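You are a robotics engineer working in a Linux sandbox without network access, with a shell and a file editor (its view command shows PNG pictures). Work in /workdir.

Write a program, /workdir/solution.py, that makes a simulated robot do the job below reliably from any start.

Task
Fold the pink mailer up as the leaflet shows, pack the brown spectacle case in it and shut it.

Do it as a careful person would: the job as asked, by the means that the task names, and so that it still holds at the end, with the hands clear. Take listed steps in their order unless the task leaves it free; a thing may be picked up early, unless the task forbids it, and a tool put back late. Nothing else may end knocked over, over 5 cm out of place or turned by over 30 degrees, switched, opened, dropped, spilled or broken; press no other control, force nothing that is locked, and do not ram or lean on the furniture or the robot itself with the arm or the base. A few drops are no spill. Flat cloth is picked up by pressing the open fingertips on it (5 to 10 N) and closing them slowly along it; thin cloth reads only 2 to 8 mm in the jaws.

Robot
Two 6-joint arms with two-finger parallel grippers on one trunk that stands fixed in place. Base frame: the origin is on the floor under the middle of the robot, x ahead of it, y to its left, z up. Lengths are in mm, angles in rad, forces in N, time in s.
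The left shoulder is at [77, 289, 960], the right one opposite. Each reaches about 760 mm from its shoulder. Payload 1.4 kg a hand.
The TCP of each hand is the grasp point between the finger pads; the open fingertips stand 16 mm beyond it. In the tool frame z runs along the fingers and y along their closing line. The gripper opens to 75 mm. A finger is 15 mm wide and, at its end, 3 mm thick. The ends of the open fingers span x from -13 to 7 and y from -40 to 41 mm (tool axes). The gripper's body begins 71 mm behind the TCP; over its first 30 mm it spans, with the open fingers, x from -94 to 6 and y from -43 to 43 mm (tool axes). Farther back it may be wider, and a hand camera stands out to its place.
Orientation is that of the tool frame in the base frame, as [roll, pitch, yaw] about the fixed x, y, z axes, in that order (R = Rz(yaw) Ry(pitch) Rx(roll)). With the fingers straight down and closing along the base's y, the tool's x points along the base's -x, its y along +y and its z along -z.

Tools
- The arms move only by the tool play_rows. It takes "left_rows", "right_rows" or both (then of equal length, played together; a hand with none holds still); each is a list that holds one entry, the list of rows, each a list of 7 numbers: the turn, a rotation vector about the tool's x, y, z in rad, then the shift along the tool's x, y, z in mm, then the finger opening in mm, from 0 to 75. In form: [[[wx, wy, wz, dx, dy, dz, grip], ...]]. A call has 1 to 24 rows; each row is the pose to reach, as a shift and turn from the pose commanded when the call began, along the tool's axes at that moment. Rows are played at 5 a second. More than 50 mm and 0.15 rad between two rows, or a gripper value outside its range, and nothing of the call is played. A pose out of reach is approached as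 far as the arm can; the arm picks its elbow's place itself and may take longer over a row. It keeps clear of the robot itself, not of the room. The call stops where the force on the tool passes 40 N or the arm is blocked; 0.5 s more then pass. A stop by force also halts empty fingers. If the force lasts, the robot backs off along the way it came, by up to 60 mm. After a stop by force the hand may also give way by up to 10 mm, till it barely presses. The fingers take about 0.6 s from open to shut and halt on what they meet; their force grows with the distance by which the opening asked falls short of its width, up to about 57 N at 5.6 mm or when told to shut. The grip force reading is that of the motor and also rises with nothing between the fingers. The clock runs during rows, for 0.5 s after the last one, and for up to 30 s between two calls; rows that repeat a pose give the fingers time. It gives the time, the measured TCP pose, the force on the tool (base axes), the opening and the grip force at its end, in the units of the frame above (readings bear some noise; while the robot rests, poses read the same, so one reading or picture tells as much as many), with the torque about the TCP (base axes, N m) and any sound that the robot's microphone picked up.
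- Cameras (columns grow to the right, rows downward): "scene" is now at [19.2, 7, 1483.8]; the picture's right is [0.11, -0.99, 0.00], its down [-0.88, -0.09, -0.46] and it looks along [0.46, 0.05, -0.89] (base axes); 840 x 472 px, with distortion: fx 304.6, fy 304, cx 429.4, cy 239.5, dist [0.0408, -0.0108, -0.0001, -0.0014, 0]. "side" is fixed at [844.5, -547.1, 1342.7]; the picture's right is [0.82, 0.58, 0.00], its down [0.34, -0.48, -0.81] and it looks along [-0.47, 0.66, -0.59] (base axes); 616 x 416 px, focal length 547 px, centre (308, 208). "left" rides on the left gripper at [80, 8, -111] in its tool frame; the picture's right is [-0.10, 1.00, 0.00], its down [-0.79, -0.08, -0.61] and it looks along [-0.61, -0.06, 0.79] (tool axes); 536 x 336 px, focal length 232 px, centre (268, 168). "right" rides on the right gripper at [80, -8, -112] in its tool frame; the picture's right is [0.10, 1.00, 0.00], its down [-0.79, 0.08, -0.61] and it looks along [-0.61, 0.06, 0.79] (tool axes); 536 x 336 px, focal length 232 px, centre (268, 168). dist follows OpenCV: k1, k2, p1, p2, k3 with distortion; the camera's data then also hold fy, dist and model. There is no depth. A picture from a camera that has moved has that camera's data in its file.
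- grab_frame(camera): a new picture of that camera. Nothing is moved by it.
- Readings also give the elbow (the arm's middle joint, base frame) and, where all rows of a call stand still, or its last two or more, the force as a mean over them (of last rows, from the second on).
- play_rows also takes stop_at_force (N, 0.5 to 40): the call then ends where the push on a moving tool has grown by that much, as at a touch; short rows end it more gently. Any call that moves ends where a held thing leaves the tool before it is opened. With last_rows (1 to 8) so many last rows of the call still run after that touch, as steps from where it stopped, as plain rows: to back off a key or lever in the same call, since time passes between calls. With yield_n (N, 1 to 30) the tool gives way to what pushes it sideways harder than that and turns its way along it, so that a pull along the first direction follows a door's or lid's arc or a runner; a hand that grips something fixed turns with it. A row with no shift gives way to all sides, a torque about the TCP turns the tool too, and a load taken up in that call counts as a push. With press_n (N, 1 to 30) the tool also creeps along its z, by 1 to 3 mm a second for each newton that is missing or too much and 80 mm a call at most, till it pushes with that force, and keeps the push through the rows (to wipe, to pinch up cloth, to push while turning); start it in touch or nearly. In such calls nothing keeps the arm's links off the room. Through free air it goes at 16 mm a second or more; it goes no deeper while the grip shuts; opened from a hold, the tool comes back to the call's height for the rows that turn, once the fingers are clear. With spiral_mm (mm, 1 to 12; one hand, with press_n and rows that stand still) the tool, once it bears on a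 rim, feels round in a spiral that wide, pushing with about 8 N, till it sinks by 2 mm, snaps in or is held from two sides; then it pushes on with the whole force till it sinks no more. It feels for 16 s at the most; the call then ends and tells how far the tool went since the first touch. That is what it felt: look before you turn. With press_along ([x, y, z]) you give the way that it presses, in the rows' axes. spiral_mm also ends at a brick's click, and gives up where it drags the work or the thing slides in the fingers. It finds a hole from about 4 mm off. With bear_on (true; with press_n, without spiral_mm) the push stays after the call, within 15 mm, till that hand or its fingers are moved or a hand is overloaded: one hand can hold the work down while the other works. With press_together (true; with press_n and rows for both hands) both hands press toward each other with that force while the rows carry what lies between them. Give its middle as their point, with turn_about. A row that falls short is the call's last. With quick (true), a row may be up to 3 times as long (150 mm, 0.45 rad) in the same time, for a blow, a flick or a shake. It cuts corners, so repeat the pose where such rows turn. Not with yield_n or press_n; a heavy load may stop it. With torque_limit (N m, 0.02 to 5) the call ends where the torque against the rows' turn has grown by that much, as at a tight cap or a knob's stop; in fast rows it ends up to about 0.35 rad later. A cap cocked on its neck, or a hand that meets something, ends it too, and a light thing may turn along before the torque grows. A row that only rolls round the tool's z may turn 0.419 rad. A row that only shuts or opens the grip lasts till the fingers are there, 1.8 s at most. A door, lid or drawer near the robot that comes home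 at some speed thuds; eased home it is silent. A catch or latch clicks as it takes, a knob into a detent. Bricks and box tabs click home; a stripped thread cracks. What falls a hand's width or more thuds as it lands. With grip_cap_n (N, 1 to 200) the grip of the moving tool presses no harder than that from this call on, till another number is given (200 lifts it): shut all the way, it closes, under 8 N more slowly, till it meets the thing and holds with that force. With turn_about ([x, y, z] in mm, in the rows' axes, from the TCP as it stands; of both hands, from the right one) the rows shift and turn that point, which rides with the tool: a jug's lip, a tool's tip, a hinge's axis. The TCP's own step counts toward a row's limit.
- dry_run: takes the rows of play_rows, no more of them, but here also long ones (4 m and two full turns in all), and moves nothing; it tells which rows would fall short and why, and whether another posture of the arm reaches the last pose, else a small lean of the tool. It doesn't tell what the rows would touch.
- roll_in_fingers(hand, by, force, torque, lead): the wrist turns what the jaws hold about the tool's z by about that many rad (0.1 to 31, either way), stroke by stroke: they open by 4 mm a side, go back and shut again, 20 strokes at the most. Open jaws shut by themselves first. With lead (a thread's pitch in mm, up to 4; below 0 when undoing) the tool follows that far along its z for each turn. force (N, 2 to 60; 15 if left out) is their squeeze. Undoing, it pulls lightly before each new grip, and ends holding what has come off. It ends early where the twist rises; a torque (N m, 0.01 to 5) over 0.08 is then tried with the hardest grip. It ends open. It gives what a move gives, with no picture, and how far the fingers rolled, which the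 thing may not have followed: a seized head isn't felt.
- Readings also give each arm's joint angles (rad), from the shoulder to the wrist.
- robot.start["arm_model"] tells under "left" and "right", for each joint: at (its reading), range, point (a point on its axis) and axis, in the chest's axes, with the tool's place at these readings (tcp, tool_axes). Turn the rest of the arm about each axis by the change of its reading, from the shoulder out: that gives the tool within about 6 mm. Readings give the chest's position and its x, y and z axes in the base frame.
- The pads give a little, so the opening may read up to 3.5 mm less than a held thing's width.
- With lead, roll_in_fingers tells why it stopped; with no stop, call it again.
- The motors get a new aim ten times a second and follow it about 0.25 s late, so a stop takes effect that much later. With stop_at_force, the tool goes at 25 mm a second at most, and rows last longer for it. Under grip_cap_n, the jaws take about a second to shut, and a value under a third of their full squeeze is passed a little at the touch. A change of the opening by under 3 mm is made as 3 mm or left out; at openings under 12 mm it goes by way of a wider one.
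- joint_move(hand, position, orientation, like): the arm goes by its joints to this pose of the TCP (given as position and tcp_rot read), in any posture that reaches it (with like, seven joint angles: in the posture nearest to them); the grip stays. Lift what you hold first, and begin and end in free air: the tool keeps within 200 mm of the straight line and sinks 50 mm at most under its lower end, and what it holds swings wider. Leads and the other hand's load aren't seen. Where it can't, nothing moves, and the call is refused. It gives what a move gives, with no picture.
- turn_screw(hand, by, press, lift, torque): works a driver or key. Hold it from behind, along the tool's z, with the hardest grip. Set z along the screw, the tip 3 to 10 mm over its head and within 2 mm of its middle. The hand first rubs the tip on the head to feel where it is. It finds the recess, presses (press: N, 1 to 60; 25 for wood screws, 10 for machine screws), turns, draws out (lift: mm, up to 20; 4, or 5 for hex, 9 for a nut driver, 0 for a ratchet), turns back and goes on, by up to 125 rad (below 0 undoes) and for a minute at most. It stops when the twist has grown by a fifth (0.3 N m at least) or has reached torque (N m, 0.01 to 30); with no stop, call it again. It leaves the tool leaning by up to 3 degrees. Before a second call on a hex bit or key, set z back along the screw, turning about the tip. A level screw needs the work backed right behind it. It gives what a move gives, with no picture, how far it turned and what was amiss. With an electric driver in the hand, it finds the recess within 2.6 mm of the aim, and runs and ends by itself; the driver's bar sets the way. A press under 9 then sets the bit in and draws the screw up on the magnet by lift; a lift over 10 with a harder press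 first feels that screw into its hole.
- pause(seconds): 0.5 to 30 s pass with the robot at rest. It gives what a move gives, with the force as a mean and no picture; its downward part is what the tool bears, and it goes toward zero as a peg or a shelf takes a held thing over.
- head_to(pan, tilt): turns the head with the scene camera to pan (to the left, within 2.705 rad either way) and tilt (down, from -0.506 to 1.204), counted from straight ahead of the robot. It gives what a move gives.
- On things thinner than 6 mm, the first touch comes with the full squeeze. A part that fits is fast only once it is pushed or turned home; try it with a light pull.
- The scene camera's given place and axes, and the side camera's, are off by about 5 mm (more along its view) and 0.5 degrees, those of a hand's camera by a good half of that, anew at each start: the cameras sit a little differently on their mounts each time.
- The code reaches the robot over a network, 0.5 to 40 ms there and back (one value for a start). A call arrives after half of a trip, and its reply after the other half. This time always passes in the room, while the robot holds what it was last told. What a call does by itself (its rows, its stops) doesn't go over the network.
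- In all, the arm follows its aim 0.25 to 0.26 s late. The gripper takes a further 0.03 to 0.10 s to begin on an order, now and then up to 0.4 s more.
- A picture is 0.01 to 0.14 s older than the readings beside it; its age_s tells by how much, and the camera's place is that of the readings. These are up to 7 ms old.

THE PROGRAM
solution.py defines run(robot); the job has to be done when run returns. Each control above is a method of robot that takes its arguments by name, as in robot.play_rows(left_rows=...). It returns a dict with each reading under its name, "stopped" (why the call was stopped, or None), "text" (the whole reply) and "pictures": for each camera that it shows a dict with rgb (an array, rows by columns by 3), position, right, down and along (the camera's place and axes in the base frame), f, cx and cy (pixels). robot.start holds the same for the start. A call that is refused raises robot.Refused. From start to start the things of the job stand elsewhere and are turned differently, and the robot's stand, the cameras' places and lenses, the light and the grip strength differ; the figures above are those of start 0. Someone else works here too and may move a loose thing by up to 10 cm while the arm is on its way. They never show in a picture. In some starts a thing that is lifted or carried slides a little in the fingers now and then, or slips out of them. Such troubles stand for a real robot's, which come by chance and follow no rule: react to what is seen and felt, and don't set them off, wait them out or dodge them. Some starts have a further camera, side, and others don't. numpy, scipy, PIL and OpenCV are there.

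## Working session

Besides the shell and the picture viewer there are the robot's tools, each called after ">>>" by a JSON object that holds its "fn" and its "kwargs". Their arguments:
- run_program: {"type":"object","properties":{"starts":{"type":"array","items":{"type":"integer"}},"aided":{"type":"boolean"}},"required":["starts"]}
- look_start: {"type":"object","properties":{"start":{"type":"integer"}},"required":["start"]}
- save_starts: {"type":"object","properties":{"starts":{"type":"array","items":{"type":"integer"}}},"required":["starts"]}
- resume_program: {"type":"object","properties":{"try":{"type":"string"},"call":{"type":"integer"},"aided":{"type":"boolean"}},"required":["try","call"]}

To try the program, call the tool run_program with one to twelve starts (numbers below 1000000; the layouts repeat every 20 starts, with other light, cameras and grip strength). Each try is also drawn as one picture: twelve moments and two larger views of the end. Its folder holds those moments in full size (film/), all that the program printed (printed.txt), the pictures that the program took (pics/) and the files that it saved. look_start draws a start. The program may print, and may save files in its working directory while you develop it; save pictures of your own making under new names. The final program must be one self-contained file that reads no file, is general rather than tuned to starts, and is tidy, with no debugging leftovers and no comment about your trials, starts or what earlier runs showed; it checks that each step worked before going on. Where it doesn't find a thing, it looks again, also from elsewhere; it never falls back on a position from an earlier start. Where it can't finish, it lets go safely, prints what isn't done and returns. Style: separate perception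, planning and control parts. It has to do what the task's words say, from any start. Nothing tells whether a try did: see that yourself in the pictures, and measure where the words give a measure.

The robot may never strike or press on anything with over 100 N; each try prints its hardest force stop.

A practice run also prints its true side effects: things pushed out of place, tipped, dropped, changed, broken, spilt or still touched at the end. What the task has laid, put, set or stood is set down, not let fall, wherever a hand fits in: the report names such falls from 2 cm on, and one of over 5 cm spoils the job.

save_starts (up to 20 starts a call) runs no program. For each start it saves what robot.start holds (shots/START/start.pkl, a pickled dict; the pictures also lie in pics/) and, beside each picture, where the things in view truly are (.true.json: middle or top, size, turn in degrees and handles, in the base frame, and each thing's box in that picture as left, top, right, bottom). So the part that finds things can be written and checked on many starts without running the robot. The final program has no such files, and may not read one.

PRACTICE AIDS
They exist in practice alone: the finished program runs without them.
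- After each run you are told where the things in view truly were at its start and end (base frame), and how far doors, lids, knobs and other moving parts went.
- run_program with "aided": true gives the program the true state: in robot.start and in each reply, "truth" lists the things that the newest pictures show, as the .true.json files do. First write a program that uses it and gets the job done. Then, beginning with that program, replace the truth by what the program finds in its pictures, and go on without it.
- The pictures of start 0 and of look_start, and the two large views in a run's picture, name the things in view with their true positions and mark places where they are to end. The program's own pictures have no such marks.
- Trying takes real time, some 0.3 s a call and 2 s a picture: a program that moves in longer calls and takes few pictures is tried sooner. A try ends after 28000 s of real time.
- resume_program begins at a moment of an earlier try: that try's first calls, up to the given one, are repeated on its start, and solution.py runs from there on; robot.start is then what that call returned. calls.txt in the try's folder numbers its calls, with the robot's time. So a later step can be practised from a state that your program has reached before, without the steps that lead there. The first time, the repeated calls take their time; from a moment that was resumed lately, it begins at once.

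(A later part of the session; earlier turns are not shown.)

```bash
cd /workdir/src; cat p5_control.py p7_job.py
```

```text
# ------------------------------------------------------------------ control


class Trouble(Exception):
    """A step of the job can't be done."""


NO_LOAD = np.zeros((2, 3))


class Way:
    """One stage of a hand's path: its pose, its opening, and the force that a point of it exerts.

    drive is the direction in which it has to push harder if that point lags behind.
    """

    def __init__(self, tool, opening=None, point=TIP, force=(0, 0, 0), drive=(0, 0, 0)):
        self.tool, self.opening, self.point = tool, opening, point
        self.force, self.drive = np.array(force, float), np.array(drive, float)

    def place(self):
        return apply(self.tool, self.point)

    def shifted(self, shift):
        return Way(pose(np.eye(3), shift) @ self.tool, self.opening, self.point)

    def raised(self, height):
        return self.shifted(Z * height)

    def backed(self, length):
        return self.shifted(-self.tool[:3, 2] * length)

    def pushing(self, more, drive=0):
        return Way(self.tool, self.opening, self.point, self.force + more, self.drive + drive)


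class Hands:
    """Moves both soft arms, making up for their sag, their friction and the loads wanted."""
    FRICTION = np.radians([0.36, 0.72, 0.5, 0.36, 0.48, 0.36])
    SAG = np.radians([0, 0.05, -0.12, 0.03, -0.03, 0])

    def __init__(self, robot):
        self.robot, self.reading = robot, robot.start
        self.arms = {side: Arm(robot.start, side) for side in SIDES}
        self.commanded = {side: read_pose(robot.start, side) for side in SIDES}
        self.sense = {side: np.zeros(6) for side in SIDES}
        self.aim = {side: self.joints(side) for side in SIDES}
        self.goal = dict(self.aim)
        self.load = dict.fromkeys(SIDES, NO_LOAD)
        self.opening = dict.fromkeys(SIDES, OPEN)
        self.astray = set()

    def joints(self, side):
        return self.arms[side].read_joints(self.reading) - BACKLASH * self.sense[side]

    def tool(self, side):
        return self.arms[side].true_pose(self.joints(side))

    def width(self, side):
        return self.reading[f"{side}_grip_width"]

    def trace(self, side, frame, ways, step):
        """The joint angles, load and opening at even steps along straight stages."""
        arm, joints = self.arms[side], self.goal[side]
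        last, stages = (arm.true_pose(joints), self.load[side], self.opening[side]), []
        for way in ways:
            tool, force = frame @ way.tool, frame[:3, :3] @ way.force
            load = np.array([force, np.cross(tool[:3, :3] @ way.point, force)])
            opening = last[2] if way.opening is None else way.opening
            change = difference(last[0], tool)
            count = 1 + int(max(np.linalg.norm(change[3:]) / step, np.linalg.norm(change[:3]) / 7,
                                np.linalg.norm(force - last[1][0]) / 4, abs(opening - last[2]) / 25))
            for share in np.arange(1, count + 1) / count:
                joints, miss = arm.solve(last[0] @ nudge(change * share), joints)
                if miss > 3:
                    raise Trouble(f"the {side} hand can't reach its place")
                stages.append((joints, last[1] + (load - last[1]) * share,
                               last[2] + (opening - last[2]) * share))
            last = (tool, load, opening)
        return stages

    def follow(self, frame, paths, step=12, grip=None, **options):
        """Each hand named passes through its ways, which are given in the frame."""
        for side in self.astray & set(paths):
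            self.set_anew(side)
        paths = {side: self.trace(side, frame, ways, step) for side, ways in paths.items()}
        if grip is not None:
            paths = {side: [(joints, load, grip) for joints, load, _ in stages]
                     for side, stages in paths.items()}
        self.play(paths, **options)

    def drive(self, frame, paths, step=6, most=14):
        """Follows the ways one by one, pushing harder or less hard by how far each hand lags."""
        extra = dict.fromkeys(paths, 0.0)
        for ways in zip(*paths.values()):
            ways = dict(zip(paths, ways))
            self.follow(frame, {side: [way.pushing(way.drive * extra[side])]
                                for side, way in ways.items()}, step)
            for side, way in ways.items():
                lag = (way.place() - apply(inverse(frame) @ self.tool(side), way.point)) @ way.drive
                extra[side] = np.clip(extra[side] + 0.22 * lag, -way.force @ way.drive, most)
                self.on_step(side, frame, way, extra[side])

    def on_step(self, *a): pass

    def grip(self, side, opening, cap=200, rows=3):
        self.play({side: [(self.goal[side], self.load[side], opening)] * rows}, grip_cap_n=cap)

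    def swing(self, **goals):
        """Each hand named goes by its joints to a (joint angles, opening), in free air."""
        paths = {}
        for side, (joints, opening) in goals.items():
            if side in self.astray:
                self.set_anew(side)
            count = 1 + int(np.abs((joints - self.goal[side]) * [2, 2, 2, 1, 1, 1]).max() / 0.12)
            paths[side] = [(self.goal[side] + (joints - self.goal[side]) * (k + 1) / count,
                            NO_LOAD, opening) for k in range(count)]
        self.play(paths)

    def set_anew(self, side):
        """After a move that fell short, gives the arm a known aim again: just above itself."""
        arm = self.arms[side]
        tool = pose(np.eye(3), Z * 10) @ read_pose(self.reading, side)
        self.reading = self.robot.joint_move(
            hand=side, position=tool[:3, 3].tolist(), like=self.reading[f"{side}_joint angles"],
            orientation=Rotation.from_matrix(tool[:3, :3]).as_euler("xyz").tolist())
        self.commanded[side], self.sense[side], self.load[side] = tool, np.zeros(6), NO_LOAD
        self.aim[side] = self.goal[side] = arm.solve(tool, self.joints(side), true=False)[0]
        self.astray.discard(side)

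    def aims(self, side, stages):
        """What to ask of the joints so that they come to the stages' angles and loads."""
        arm, result = self.arms[side], []
        for joints, load, opening in stages:
            change = joints - self.goal[side]
            self.sense[side] = np.where(np.abs(change) > 0.001, np.sign(change), self.sense[side])
            lead = arm.jacobian(joints)[1].T @ load.ravel() / 1000 / STIFFNESS
            aim = np.clip(joints + lead + self.FRICTION * self.sense[side] + self.SAG, *arm.limits)
            change = difference(arm.chain(self.aim[side])[0], arm.chain(aim)[0])
            count = 1 + int(max(np.linalg.norm(change[3:]) / 45, np.linalg.norm(change[:3]) / 8))
            result += [(arm.chain(self.aim[side] + (aim - self.aim[side]) * (k + 1) / count)[0],
                        opening) for k in range(count)]
            self.aim[side], self.goal[side] = aim, joints
            self.load[side], self.opening[side] = load, opening
        return result

    def play(self, paths, **options):
        paths = {side: self.aims(side, stages) for side, stages in paths.items()}
        length = max(map(len, paths.values()))
        for first in range(0, length, 24):
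            rows = {}
            for side, path in paths.items():
                part = [path[max((k + 1) * len(path) // length - 1, 0)]
                        for k in range(first, min(first + 24, length))]
                steps = [difference(self.commanded[side], tool) for tool, _ in part]
                rows[f"{side}_rows"] = [[[*np.radians(step[:3]).tolist(), *step[3:].tolist(),
                                          float(opening)] for step, (_, opening) in zip(steps, part)]]
                self.commanded[side] = part[-1][0]
            self.reading = self.robot.play_rows(**rows, **options)
            self.check(paths)

    def check(self, sides):
        """Gives up the move if it was stopped or fell short."""
        self.on_reply()
        if self.reading["stopped"] or "out of reach" in self.reading["text"]:
            self.astray.update(sides)
            raise Trouble(self.reading["stopped"] or "a hand fell short of its place")

    def on_reply(self): pass


# ------------------------------------------------------------------ hands and eyes together

ROOM = np.eye(4)
OTHER = {"left": "right", "right": "left"}
LOOKOUTS = {"left": 110, "right": -110}


class Bench:
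    """The hands and cameras, with what is known about the mailer."""

    def __init__(self, robot):
        self.robot, self.hands = robot, Hands(robot)
        self.arms = self.hands.arms
        self.frame, self.angles, self.table, self.watching = None, {}, None, set()
        self.scene = camera_pose(robot.start["pictures"]["scene"])
        self.table_colour = dict.fromkeys(["scene", *SIDES])

    def rest(self, *sides):
        self.watching -= set(sides)
        self.hands.swing(**{side: (rest_joints(self.arms[side]), OPEN) for side in sides})

    def withdraw(self, *sides):
        """The hands go to where their cameras overlook the mailer."""
        target = apply(self.frame, [0, 40, 20])
        self.hands.swing(**{side: (lookout_joints(self.arms[side], target, LOOKOUTS[side]), OPEN)
                            for side in sides})
        self.watching |= set(sides)

    def view(self, camera):
        """A new picture, with the hands masked out."""
        self.shot = self.robot.grab_frame(camera=camera)
        place = (self.scene if camera == "scene"
                 else self.arms[camera].true_camera(self.hands.joints(camera)))
        view = View(self.shot["pictures"][camera], place, self.table_colour[camera])
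        self.table_colour[camera] = view.table_colour
        for side in SIDES:
            width = self.hands.width(side)
            for part in (finger_corners(1, width), finger_corners(-1, width), PALM, CAMERA_BODY):
                if side != camera or part is not CAMERA_BODY:
                    view.hide(apply(self.hands.tool(side), part))
        return view

    def survey(self):
        """Finds the flat blank and learns the errors of the arms and cameras from views of it."""
        self.rest(*SIDES)
        scene = self.view("scene")
        frame = Fit([scene], find_blank(scene)[0], {}, [0.01, 0.01, 4, 10, 10, 0.01]).frame
        sightings = {side: [] for side in SIDES}
        for side, arm in self.arms.items():
            for joints in survey_joints(arm, frame):
                self.hands.swing(**{side: (joints, OPEN)})
                view = self.view(side)
                guess, _ = find_blank(view, heading(frame) + np.arange(-12, 13, 3))
                fit = Fit([view], guess, {}, [4, 4, 4, 15, 15, 15], reaches=(24, 16, 8, 4, 2.5))
                if fit.share > 0.75:
                    sightings[side].append(Sighting(self.hands.joints(side), view, fit))
            self.rest(side)
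        self.frame, miss = calibrate(self.arms, sightings, frame)
        print('calibrated', [len(s) for s in sightings.values()], round(miss, 2))
        scene.slack = np.array([0.5, 0.5, 0.5, 6, 6, 8])
        self.scene = scene.camera = Fit([scene], self.frame, {}, np.full(6, 0.01)).cameras[0]
        self.table = find_table(scene, self.frame)

    def look(self, shift=12):
        """Takes the hands off and finds the mailer and its angles anew."""
        self.withdraw(*SIDES)
        views = [self.view(camera) for camera in ("left", "right", "scene")]
        for view in views:
            view.slack = np.array([0.2, 0.2, 0.2, 1.5, 1.5, 1.5])
        self.views = views
        self.estimate(views, shift)

    def estimate(self, views, shift):
        fit = Fit(views, self.frame, self.angles, [0.01, 0.01, shift / 3, shift, shift, 0.01])
        self.frame = fit.frame
        return fit

    def approach(self, frame=None, **ways):
        """Each hand named goes by its joints to a way in free air."""
        if self.watching - set(ways):
            self.rest(*self.watching - set(ways))
        self.watching, goals = set(), {}
        for side, way in ways.items():
            arm = self.arms[side]
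            joints, miss = arm.solve((self.frame if frame is None else frame) @ way.tool, arm.home)
            if miss > 3:
                raise Trouble(f"the {side} hand can't reach its place")
            goals[side] = (joints, way.opening)
        self.hands.swing(**goals)

    def move(self, side, ways, **options):
        self.hands.follow(self.frame, {side: ways}, **options)

    def move_both(self, **paths):
        self.hands.follow(self.frame, paths)

    def drive(self, most=14, **paths):
        self.hands.drive(self.frame, paths, most=most)

    def hold(self, side, ways):
        self.approach(**{side: ways[0]})
        self.move(side, ways[1:])

    def here(self, side, point=TIP):
        """The way that a hand has truly come to."""
        return Way(inverse(self.frame) @ self.hands.tool(side), self.hands.opening[side], point)

    def let_go(self, side, length=90):
        """The hand stops pushing and backs off, up at first and then along its own axis."""
        way = self.here(side)
        self.move(side, [way, way.raised(8), way.raised(8).backed(length)])

    def rise(self, height, *sides):
        """The hands stop pushing and go straight up from where they are."""
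        here = {side: Way(self.hands.tool(side)) for side in sides}
        self.hands.follow(ROOM, {side: [way, way.raised(height)] for side, way in here.items()})
```

```bash
cd /workdir/src; cat p6_plan.py p8_steps.py
```

```text
# ------------------------------------------------------------------ planning


def stance(camera, lean_x=0.0, lean_y=0.0):
    """A hand pointing down, its camera toward that bearing, its wrist leant toward x and y."""
    return rotation(np.radians([-lean_y, lean_x, 0])) @ turn(Z, camera) @ np.diag([1.0, -1, -1])


def at(matrix, place, point=TIP, opening=0.0, **push):
    """The way that brings a point of the hand to a place."""
    return Way(pose(matrix, np.asarray(place, float) - matrix @ point), opening, point, **push)


def pad(matrix, toward, opening=OPEN):
    """The inner edge of the fingertip that lies in that direction."""
    return TIP + Y * np.sign(matrix[:, 1] @ toward) * opening / 2


HAND_HULL = np.vstack([finger_corners(1, OPEN), finger_corners(-1, OPEN), PALM, CAMERA_BODY])
INWARD = unit([1, 1, 0])


def is_clear(arm, joints, floor, depth):
    """Whether hand and wrist are above a height, off the robot's body and not too far in."""
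    tool, axles, _ = arm.chain(joints)
    points = np.vstack([apply(tool, HAND_HULL), axles[3:] - [40, 0, 40]])
    return (points[:, 2].min() > floor and (points @ INWARD).max() < depth
            and not ((points[:, 0] < 215) & (points[:, 2] < 875)).any()
            and np.linalg.norm(points[:, :2], axis=1).min() > 190
            and (joints > arm.limits[0] + 0.05).all() and (joints < arm.limits[1] - 0.05).all())


def rest_joints(arm):
    s = SIDES[arm.side]
    return arm.solve(pose(stance(180 - 20 * s), [270, 370 * s, 980]), arm.home)[0]


def survey_joints(arm, frame, count=8):
    """Postures as unlike as may be, one after another, from which the hand sees the blank."""
    random, depth = np.random.default_rng(0), frame[:3, 3] @ INWARD + 200
    start, options = rest_joints(arm), []
    for _ in range(600):
        target = apply(frame, [random.uniform(-60, 60), random.uniform(-30, 70), 0])
        home = bearing(arm.points[1] - target)
        toward, lean = home + random.uniform(-120, 120), random.uniform(0, 45)
        matrix = stance(home + random.uniform(-100, 100), lean * cos(toward), lean * sin(toward))
        camera = pose(matrix, [0, 0, 0]) @ arm.mount
        place = target - camera[:3, 2] * random.uniform(250, 340) - camera[:3, 3]
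        if camera[2, 2] < -0.6:
            joints, miss = arm.solve(pose(matrix, place), start)
            if miss < 1 and 0.5 < joints[2] < 2.7 and is_clear(arm, joints, TABLE_Z + 80, depth):
                options.append(joints)
        if len(options) == 60:
            break
    chosen = [np.median(options, 0)]
    while len(chosen) <= count:
        chosen.append(max(options, key=lambda a: min(np.linalg.norm(a - b) for b in chosen)))
    route, left = [start], chosen[1:]
    while left:
        route.append(left.pop(np.argmin([np.linalg.norm(a - route[-1]) for a in left])))
    return route[1:]


def lookout_joints(arm, target, toward, distance=420):
    """The posture in which the hand's camera looks at the target from that bearing."""
    matrix = stance(toward)
    camera = pose(matrix, [0, 0, 0]) @ arm.mount
    for rise in np.arange(0, 41, 10):
        tilt = turn(np.cross(Z, matrix[:, 0]), rise)
        place = target - tilt @ (camera[:3, 2] * distance + camera[:3, 3])
        joints, miss = arm.solve(pose(tilt @ matrix, place), arm.home)
        if miss < 1 and joints[2] > 0.4:
            break
    return joints


def work_frame(table):
    """Where on the table the mailer is folded: between the arms, its lid away from them."""
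    footing = [(98, -56, 0), (0, -108, 0), (200, 0, 0)]
    for y in range(-20, 200, 5):
        frame = on_table(425, y, -70)
        if least_margin(table, apply(frame, footing)) > 20:
            return frame
    raise Trouble("there is no room on the table to fold the mailer")


def can_reach(arm, tools):
    joints = arm.home
    for tool in tools:
        joints, miss = arm.solve(tool, joints)
        if miss > 1 or joints[2] < 0.35:
            return False
    return True


def case_grasp(arm, case):
    """The most upright grasp across the case that the arm reaches, in the case's frame, or None."""
    end, flank = np.sign(apply(inverse(case), arm.points[1])[:2])
    options = product((0, 10, 20, 30), (0, 5, 10), (0, 10, 20))
    for lean, tilt, along in sorted(options, key=lambda o: np.sum(np.divide(o, [25, 7, 15]) ** 2)):
        matrix = turn(X, -flank * tilt) @ stance(90 - 90 * end, end * lean)
        way = at(matrix, [end * along, 0, 5 + 40 * sin(tilt)], opening=OPEN)
        if can_reach(arm, [case @ way.raised(60).tool, case @ way.tool]):
            return way
    return None


def pressing(arm, place, **push):
    """A shut hand on a place near the table, leaning toward its shoulder as far as it must."""
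    home = arm.points[1] - place
    lean, toward = np.clip((np.linalg.norm(home[:2]) - 430) / 3.8, 0, 50), bearing(home)
    return at(stance(toward, lean * cos(toward), lean * sin(toward)), place, **push)


def drag_tracks(arms, table, frame, goal):
    """For each hand, the track of a spot on the blank by which it's slid toward the goal."""
    spots = np.array(list(product(range(-190, 191, 20), range(-90, 251, 20), [BOARD])))
    rim = 18 * np.array([(cos(a), sin(a), 0) for a in range(0, 360, 45)])
    spots = spots[(panel_at(spots[:, None] + rim) >= 0).all(1)]
    for share in (1, 0.6, 0.3):
        tracks = np.stack([apply(between(frame, goal, part), spots)
                           for part in np.linspace(0, share, 9)], 1)
        usable = np.array([t[:, 0].min() > 315 and least_margin(table, t) > 25 for t in tracks])
        reach = [np.linalg.norm(tracks - arm.points[1], axis=2).max(1) for arm in arms.values()]
        strain = [np.where(usable & (r < 635), np.maximum(r, 520), np.inf) for r in reach]
        apart = tracks[:, None] - tracks[None]
        span = np.linalg.norm(apart[:, :, 0], axis=-1)
        cost = np.where((span > 200) & (apart[..., 1].min(-1) > 150),
                        strain[0][:, None] + strain[1] - span / 3, np.inf)
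        if np.isfinite(cost.min()):
            return dict(zip(arms, tracks[list(np.unravel_index(cost.argmin(), cost.shape))]))
    raise Trouble("the blank is out of the hands' reach")


def drag_ways(arm, track, press):
    """The ways of a hand that comes down on a spot, and of one that slides it along a track."""
    down, length = -Z * press, np.linalg.norm(track[-1] - track[0])
    drive = (track[-1] - track[0]) / max(length, 10)
    return ([pressing(arm, track[0] + Z * 50), pressing(arm, track[0] + Z * 4),
             pressing(arm, track[0], force=down)],
            [pressing(arm, place, force=down + 0.5 * press * drive, drive=drive)
             for place in [*track, track[-1]]])


def lift_landing(crease, out, width, camera, lean):
    """Open fingers astride a flap: one comes down just inside its crease, one beyond its edge.

    The wrist leans along the crease, toward the camera's side.
    """
    matrix = turn(np.cross(out, Z), -4.5) @ stance(camera, lean * cos(camera), lean * sin(camera))
    inset = min(20, OPEN - 3 - width)
    opening = min(width + inset + 5, OPEN)
    way = at(matrix, np.array([*crease, BOARD]) - out * inset, pad(matrix, -out, opening), opening)
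    return [way.raised(80), way.raised(12), way.raised(4), way.pushing(-Z * 15)]


def lift_way(landed, out, tilt, press=21):
    """The hand pivots on the inner fingertip, so that the outer one takes the flap's edge up."""
    return at(turn(np.cross(out, Z), tilt) @ landed.tool[:3, :3], landed.place(), landed.point,
              landed.opening, force=-Z * press)


def through(keys, step=16):
    """Rows of numbers filled in between, so that the first one changes by a step at most."""
    keys = np.array(keys, float)
    rows = [keys[0]]
    for a, b in zip(keys, keys[1:]):
        count = max(1, int(np.ceil(abs(b[0] - a[0]) / step)))
        rows += [a + (b - a) * (k + 1) / count for k in range(count)]
    return rows


def folding(rests, folds, panel, spot, matrix, point=TIP, opening=0.0, stay=0.0):
    """The way that holds creases at the given angles by pushing on a spot of a panel's outside.

    stay is a further force toward the crease, which keeps the finger on and the mailer down.
    """
    poses = panel_poses({**rests, **folds})
    frame, (creases, axes) = poses[NAMES.index(panel)], crease_lines(poses)
    place = apply(frame, [*spot, -BOARD / 2])
    levers = [np.cross(axes[j], place - creases[j]) for j in map(NAMES.index, folds)]
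    moments = [crease_moment(name, angle, rests.get(name, 0)) for name, angle in folds.items()]
    force = np.linalg.lstsq(levers, moments, rcond=None)[0] - frame[:3, :3] @ PANELS[panel][2] * stay
    return at(matrix, place, point, opening, force=force, drive=frame[:3, 2])


def rolling(rests, folds, panel, edge, matrix, opening, stay=0.0, depth=13, back=False):
    """A finger that takes a panel along by its edge and rolls over that onto its face.

    It reaches past the edge by the depth, and pushes with the pad of the outer finger
    or else with the back of the inner one.
    """
    out, frame = PANELS[panel][2], panel_poses({**rests, **folds})[NAMES.index(panel)]
    facing = Y * np.sign(matrix[:, 1] @ -out)
    tip = TIP + facing * (opening / 2 + 2.5 if back else -opening / 2)
    shank = tip + depth * (0.27 * back * facing - Z)
    if matrix @ (tip - shank) @ frame[:3, 2] > 0:
        return folding(rests, folds, panel, edge - out[:2] * depth, matrix, tip, opening, stay)
    askew = 1 - (matrix @ facing @ frame[:3, 2]) ** 2
    return folding(rests, folds, panel, edge, matrix, shank, opening, stay + 2.5 * askew ** 0.5)


def holding(place, force, *lean):
    """A shut hand that comes down on the base to keep it from sliding."""
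    way = at(stance(*lean), [*place, BOARD])
    return [way.backed(90), way.raised(14), way.raised(4), way.pushing(-Z * force)]


def blend(angle, marks, *stances):
    """The stance that lies among those given as the angle does among their marks."""
    return stance(*(np.interp(angle, marks, values) for values in zip(*stances)))


def scoop_ways(rests, angles):
    """Open jaws reach over the lid's left rim, and the lower one takes it up."""
    def way(angle):
        matrix = blend(angle, [15, 88], (270, -62, -10), (235, -69, -20))
        return folding(rests, {"back": angle}, "back", (-82, 128), matrix, pad(matrix, -Z), OPEN)

    return [way(angle) for angle in angles]


def braced(hold, ways):
    """The ways of a holding hand that takes up the sideways push of the other one."""
    return [hold.pushing(-0.7 * way.force * [1, 1, 0]) for way in ways]


def back_wall_ways(rests, angles):
    def way(angle):
        matrix = blend(angle, [45, 100], (278, -55, -6), (268, -52, 14))
        spot = [np.interp(angle, [70, 120], ends) for ends in ([-77, -68], [126, 112])]
        return folding(rests, {"back": angle}, "back", spot, matrix,
                       stay=np.interp(angle, [100, 125, 160], [0, 3.5, 1]))

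    return [way(angle) for angle in angles]


def front_wall_ways(rests, angles):
    def way(angle):
        matrix = blend(angle, [60, 110], (23, 39, -25), (23, 39, -45))
        return rolling(rests, {"front": angle}, "front", np.array([62, -108.0]), matrix, 20, 1)

    return [way(angle) for angle in angles]


def shut_fingers():
    """Points along the four outer edges of the shut fingers."""
    corners = np.hstack([finger_corners(side, 0).reshape(-1, 4, 3)[:, 1::2] for side in (1, -1)])
    return np.vstack([np.linspace(a, b, 6).reshape(-1, 3) for a, b in zip(corners[:3], corners[1:])])


SHUT_FINGERS = shut_fingers()


def nudging(rests, folds, panel, spot, matrix):
    """Shut fingers, their tip at a spot, push on a panel's outside with whichever part leads."""
    index = NAMES.index(panel)
    axes = panel_poses({**rests, **folds})[index, :3, :3]
    flat = (SHUT_FINGERS - TIP) @ matrix.T @ axes + [*spot, 0]
    lead = np.where(panel_at(flat) == index, flat[:, 2], -np.inf).argmax()
    return folding(rests, folds, panel, flat[lead, :2], matrix, SHUT_FINGERS[lead])


def ear_way(rests, ear, angle, matrix):
    spot = [np.interp(angle, [70, 130], ends) for ends in ([138, 135], [69, 76])]
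    return nudging(rests, {ear: angle}, ear, np.sign(PANELS[ear][3][0]) * spot, matrix)


EAR_STANCES = {"left back ear": ((248, -46, -5), (273, -39, -23), (276, -8, -38)),
               "left front ear": ((318, -30, -6), (268, -38, -13), (210, -40, -3)),
               "right back ear": ((224, 35, -23), (228, 42, -22), (236, 12, -40)),
               "right front ear": ((232, 31, -12), (275, 40, -14), (305, 47, -3))}
EAR_HOLDS = {"right": ((78, 0), 14, -5, 36, -4), "left": ((-65, -3), 14, 186, -20, 0)}


def ear_ways(rests, ear, angles):
    return [ear_way(rests, ear, angle, blend(angle, [20, 70, 158], *EAR_STANCES[ear])) for angle in angles]


WALL_HOLDS = {"left": ((-64, -6), 17, 270, 0, -23), "right": ((58, -12), 17, 268, 0, -24)}


def roll_up_ways(rests, side):
    """The back of the inner finger pushes the side flap's edge up and in, until it's nearly level."""
    names, s = [f"{side} {part}" for part in ("outer", "top", "inner")], -SIDES[side]
    first, ways = np.array([rests[name] for name in names]), []
    for total, *angles in through([(20, 0, 0, 20), (48, 1, 6, 41), (90, 24, 13, 53), (135, 60, 13, 62),
                                   (160, 80, 13, 67)], 14):
        matrix = blend(total, [30, 90, 135], (270, 0, -8), (270, 8 * s, -28), (270, 25 * s, -30))
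        way = rolling(rests, dict(zip(names, np.maximum(angles, first))), names[2],
                      np.array([206.5 * s, 0]), matrix, 60, depth=21, back=True)
        ways.append(way.raised(max(0, 4 - apply(way.tool, TIP)[2])).pushing(way.force, way.drive))
    return ways


def astride(side, out, height, opening, lean, press=0):
    """Jaws astride a side wall, placed by the tip of the outer finger."""
    s = -SIDES[side]
    matrix = stance(270, lean * s, -30)
    return at(matrix, [out * s, 0, height], pad(matrix, X * s, opening), opening, force=-Z * press, drive=-Z)


def roll_over_ways(side):
    """The outer finger backs the outer wall while the inner one takes the inner wall down."""
    return [astride(side, *row) for row in (
        (120, 44, 52, 26, 1), (109, 45, 44, 26, 1), (100.5, 46, 38, 26, 1), (100.5, 42, 37, 17, 3),
        (100.5, 36, 33, 10, 4), (100.5, 29, 27, 4, 4), (100.5, 22, 20, 0, 3), (100.5, 17, 15, 0, 3))]


# ------------------------------------------------------------------ the job


def locate_case(bench):
    """Finds the case from afar, then from near by with the right hand's camera."""
    bench.rest(*SIDES)
    case = find_case(bench.view("scene"))
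    if case is None:
        raise Trouble("the case can't be found")
    arm = bench.arms["right"]
    toward = bearing(arm.points[1] - case[:3, 3])
    bench.hands.swing(right=(lookout_joints(arm, case[:3, 3], toward, 360), OPEN))
    near = find_case(bench.view("right"), case[:3, 3])
    return case if near is None else near


def slide_case(bench, goal):
    """A fingertip on its top slides the case to a place on the table."""
    arm = bench.arms["right"]
    for _ in range(4):
        case = locate_case(bench)
        shift = (goal - case[:3, 3]) * [1, 1, 0]
        print('case', case[:2, 3].round(), round(heading(case)), 'goal', goal[:2].round(), TRUTH['C']['centre'], TRUTH['C']['yaw'], TRUTH['C']['tilt'])
        if np.linalg.norm(shift) < 25:
            return
        home, ahead = apply(inverse(case), arm.points[1]), unit(shift) @ case[:3, :3]
        spot = apply(case, [35 * unit(home)[0], -4 * ahead[1], CASE[2]])
        down, along = drag_ways(arm, np.linspace(spot, spot + shift, 9), 8)
        bench.approach(ROOM, right=down[0])
        bench.hands.follow(ROOM, {"right": down})
        bench.hands.drive(ROOM, {"right": along}, step=10)
        bench.rise(50, "right")
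    raise Trouble("the case won't slide to its place")


def slide_blank(bench, work):
    """Two fingertips slide the blank to the work frame."""
    for _ in range(5):
        off = difference(work, bench.frame)
        if abs(off[2]) < 4 and np.linalg.norm(off[3:]) < 15:
            return
        tracks = drag_tracks(bench.arms, bench.table, bench.frame, work)
        plans = {side: drag_ways(bench.arms[side], track, 9) for side, track in tracks.items()}
        bench.approach(ROOM, **{side: down[0] for side, (down, _) in plans.items()})
        bench.hands.follow(ROOM, {side: down for side, (down, _) in plans.items()})
        bench.hands.drive(ROOM, {side: along for side, (_, along) in plans.items()}, step=10)
        bench.rise(60, *SIDES)
        bench.rest(*SIDES)
        bench.frame = find_blank(bench.view("scene"))[0]
        bench.look()
    raise Trouble("the blank won't slide to its place")


def lift_flap(bench, side, crease, out, width, camera, lean, angle):
    landing = lift_landing(crease, out, width, camera, lean)
    bench.hold(side, landing)
    landed = bench.here(side, landing[0].point)
    bench.move(side, [lift_way(landed, out, tilt) for tilt in (-1.5, -0.5)])
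    bench.hands.grip(side, 0, 13, 6)
    rep(bench, side, 'clamp', pad(landing[0].tool[:3, :3], out, bench.hands.width(side)), cams=())
    for tilt in (0.5, 1.5, 2.5, 4, 6, 9, 13, 18, *np.arange(24, angle + 1, 6)):
        way = lift_way(landed, out, tilt)
        if bench.hands.width(side) < 35 or not can_reach(bench.arms[side], [bench.frame @ way.tool]):
            break
        bench.move(side, [way], grip=0, step=2)
    rep(bench, side, 'up', cams=())
    bench.hands.grip(side, OPEN)
    bench.move(side, [lift_way(landed, out, 15, 5), lift_way(landed, out, 15, 0).raised(50)], grip=OPEN)
    bench.look()


def scoop_back_wall(bench):
    """A press on the lifted front wall tips the lid off the table, so that a finger gets under."""
    rests = bench.angles
    hold = holding((-10, -8), 18, 12, 8, -33)
    touch, flat = (at(hold[-1].tool[:3, :3], [-25, -56.5 - 32 * cos(a), BOARD + 32 * sin(a)])
                   for a in (rests["front"], 0))
    bench.hold("right", [touch.raised(70), touch.raised(8), touch, flat.pushing(-Z * 6)])
    rep(bench, 'right', 'seesaw', cams=('side',))
    under = scoop_ways(rests, [8])[0].shifted([4, -4, 0])
    bench.hold("left", [under.shifted([-90, -40, 90]), under.shifted([-72, -5, 25]), under.shifted([-62, 0, 0]), under])
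    rep(bench, 'left', 'under', under.point, cams=('side',))
    bench.move("right", [flat, touch.raised(15), hold[-1].raised(45), *hold[1:]])
    rep(bench, 'right', 'hold', cams=('side',))
    bench.drive(left=scoop_ways(rests, [20, 32, 44, 56, 68, 78, 86, 88]))
    rep(bench, 'left', 'end', under.point, cams=('side',))
    back = scoop_ways({**rests, "back": 43}, [70, 55, 43])
    clear = back[-1].shifted([0, 10, -10])
    bench.move("left", [*back, clear, clear.shifted([-85, -10, 25]), clear.shifted([-100, -40, 80])])
    bench.let_go("right")
    bench.look()


def raise_back_wall(bench):
    rests = bench.angles
    rest = rests["back"]
    hold = holding((20, -33), 18, 11, 28, -42)
    bench.hold("right", hold)
    ways = back_wall_ways(rests, [*np.linspace(rest - 8, 110, 8), 118, 126, 133, 139, 142, 142])
    behind = ways[0].shifted(np.array([0, sin(rest), -cos(rest)]) * np.interp(rest, [45, 80], [26, 10]) + Z * 4)
    bench.hold("left", [behind.shifted([-100, -40, 80]), behind.shifted([-80, -5, 15]), behind])
    bench.drive(left=ways, right=braced(hold[-1], ways))
    rep(bench, 'left', 'end', cams=('side',))
    back = back_wall_ways({**rests, "back": 80}, [130, 115, 100, 80])
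    bench.move_both(left=back, right=[hold[-1]])
    bench.move("left", [back[-1].shifted([0, 20, 0]), back[-1].shifted([-110, 10, 40])])
    bench.let_go("right")
    bench.look()


def raise_front_wall(bench):
    rests = bench.angles
    hold = holding((4, 8), 19, 184, -27, -2)
    ways = front_wall_ways(rests, [*np.linspace(rests["front"], 130, 11), 138, 144, 146, 146])
    bench.hold("left", hold)
    bench.hold("right", [ways[0].shifted([0, -30, 70]), ways[0].shifted([0, -14, 3]), ways[0].shifted([0, -3, 0])])
    bench.drive(right=ways, left=braced(hold[-1], ways))
    rep(bench, 'right', 'end', cams=('side',))
    back = front_wall_ways({**rests, "front": 79}, [130, 115, 100, 79])
    bench.move_both(right=back, left=[hold[-1]])
    bench.move("right", [back[-1].shifted([0, -15, 5]), back[-1].shifted([20, -25, 70])])
    bench.let_go("left")
    bench.look()


def fold_ears(bench, side, ears):
    """One hand holds the base while the other bends ears in far enough to stay."""
    rests = dict(bench.angles)
    bench.hold(OTHER[side], holding(*EAR_HOLDS[OTHER[side]]))
    for ear in ears:
        ways = ear_ways(rests, ear, [*np.linspace(rests[ear] - 20, 140, 9), 152, 158])
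        if ear == ears[0]:
            bench.approach(**{side: ways[0].backed(100)})
        bench.move(side, [ways[0].backed(100), ways[0].backed(0)])
        bench.drive(**{side: ways[1:]})
        rep(bench, side, 'end', cams=('side',))
        rests[ear] = 78
        back = ear_ways(rests, ear, [140, 120, 100])
        bench.move(side, [*back, back[-1].backed(100)])
    bench.let_go(OTHER[side])
    bench.look()


def roll_side_wall(bench, side):
    """Stands the outer wall up and rolls the inner one over the ears, till its tabs click."""
    rests, out = dict(bench.angles), -X * SIDES[side]
    bench.hold(OTHER[side], holding(*WALL_HOLDS[OTHER[side]]))
    up, over = roll_up_ways(rests, side), roll_over_ways(side)
    beside = up[0].shifted(out * 12)
    bench.hold(side, [beside.raised(100), beside.raised(15), beside])
    bench.drive(**{side: up})
    rep(bench, side, 'level', cams=('side',))
    bench.drive(5, **{side: over})
    rep(bench, side, 'down', cams=('side',))
    for cap in (12, 25, 40):
        bench.hands.grip(side, 0, cap, 6)
        rep(bench, side, 'squeeze', cams=('side',))
    bench.hands.grip(side, 30)
    here = bench.here(side)
    bench.move(side, [here, here.raised(70), here.raised(70).backed(50)])
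    bench.let_go(OTHER[side])
    bench.look()
```

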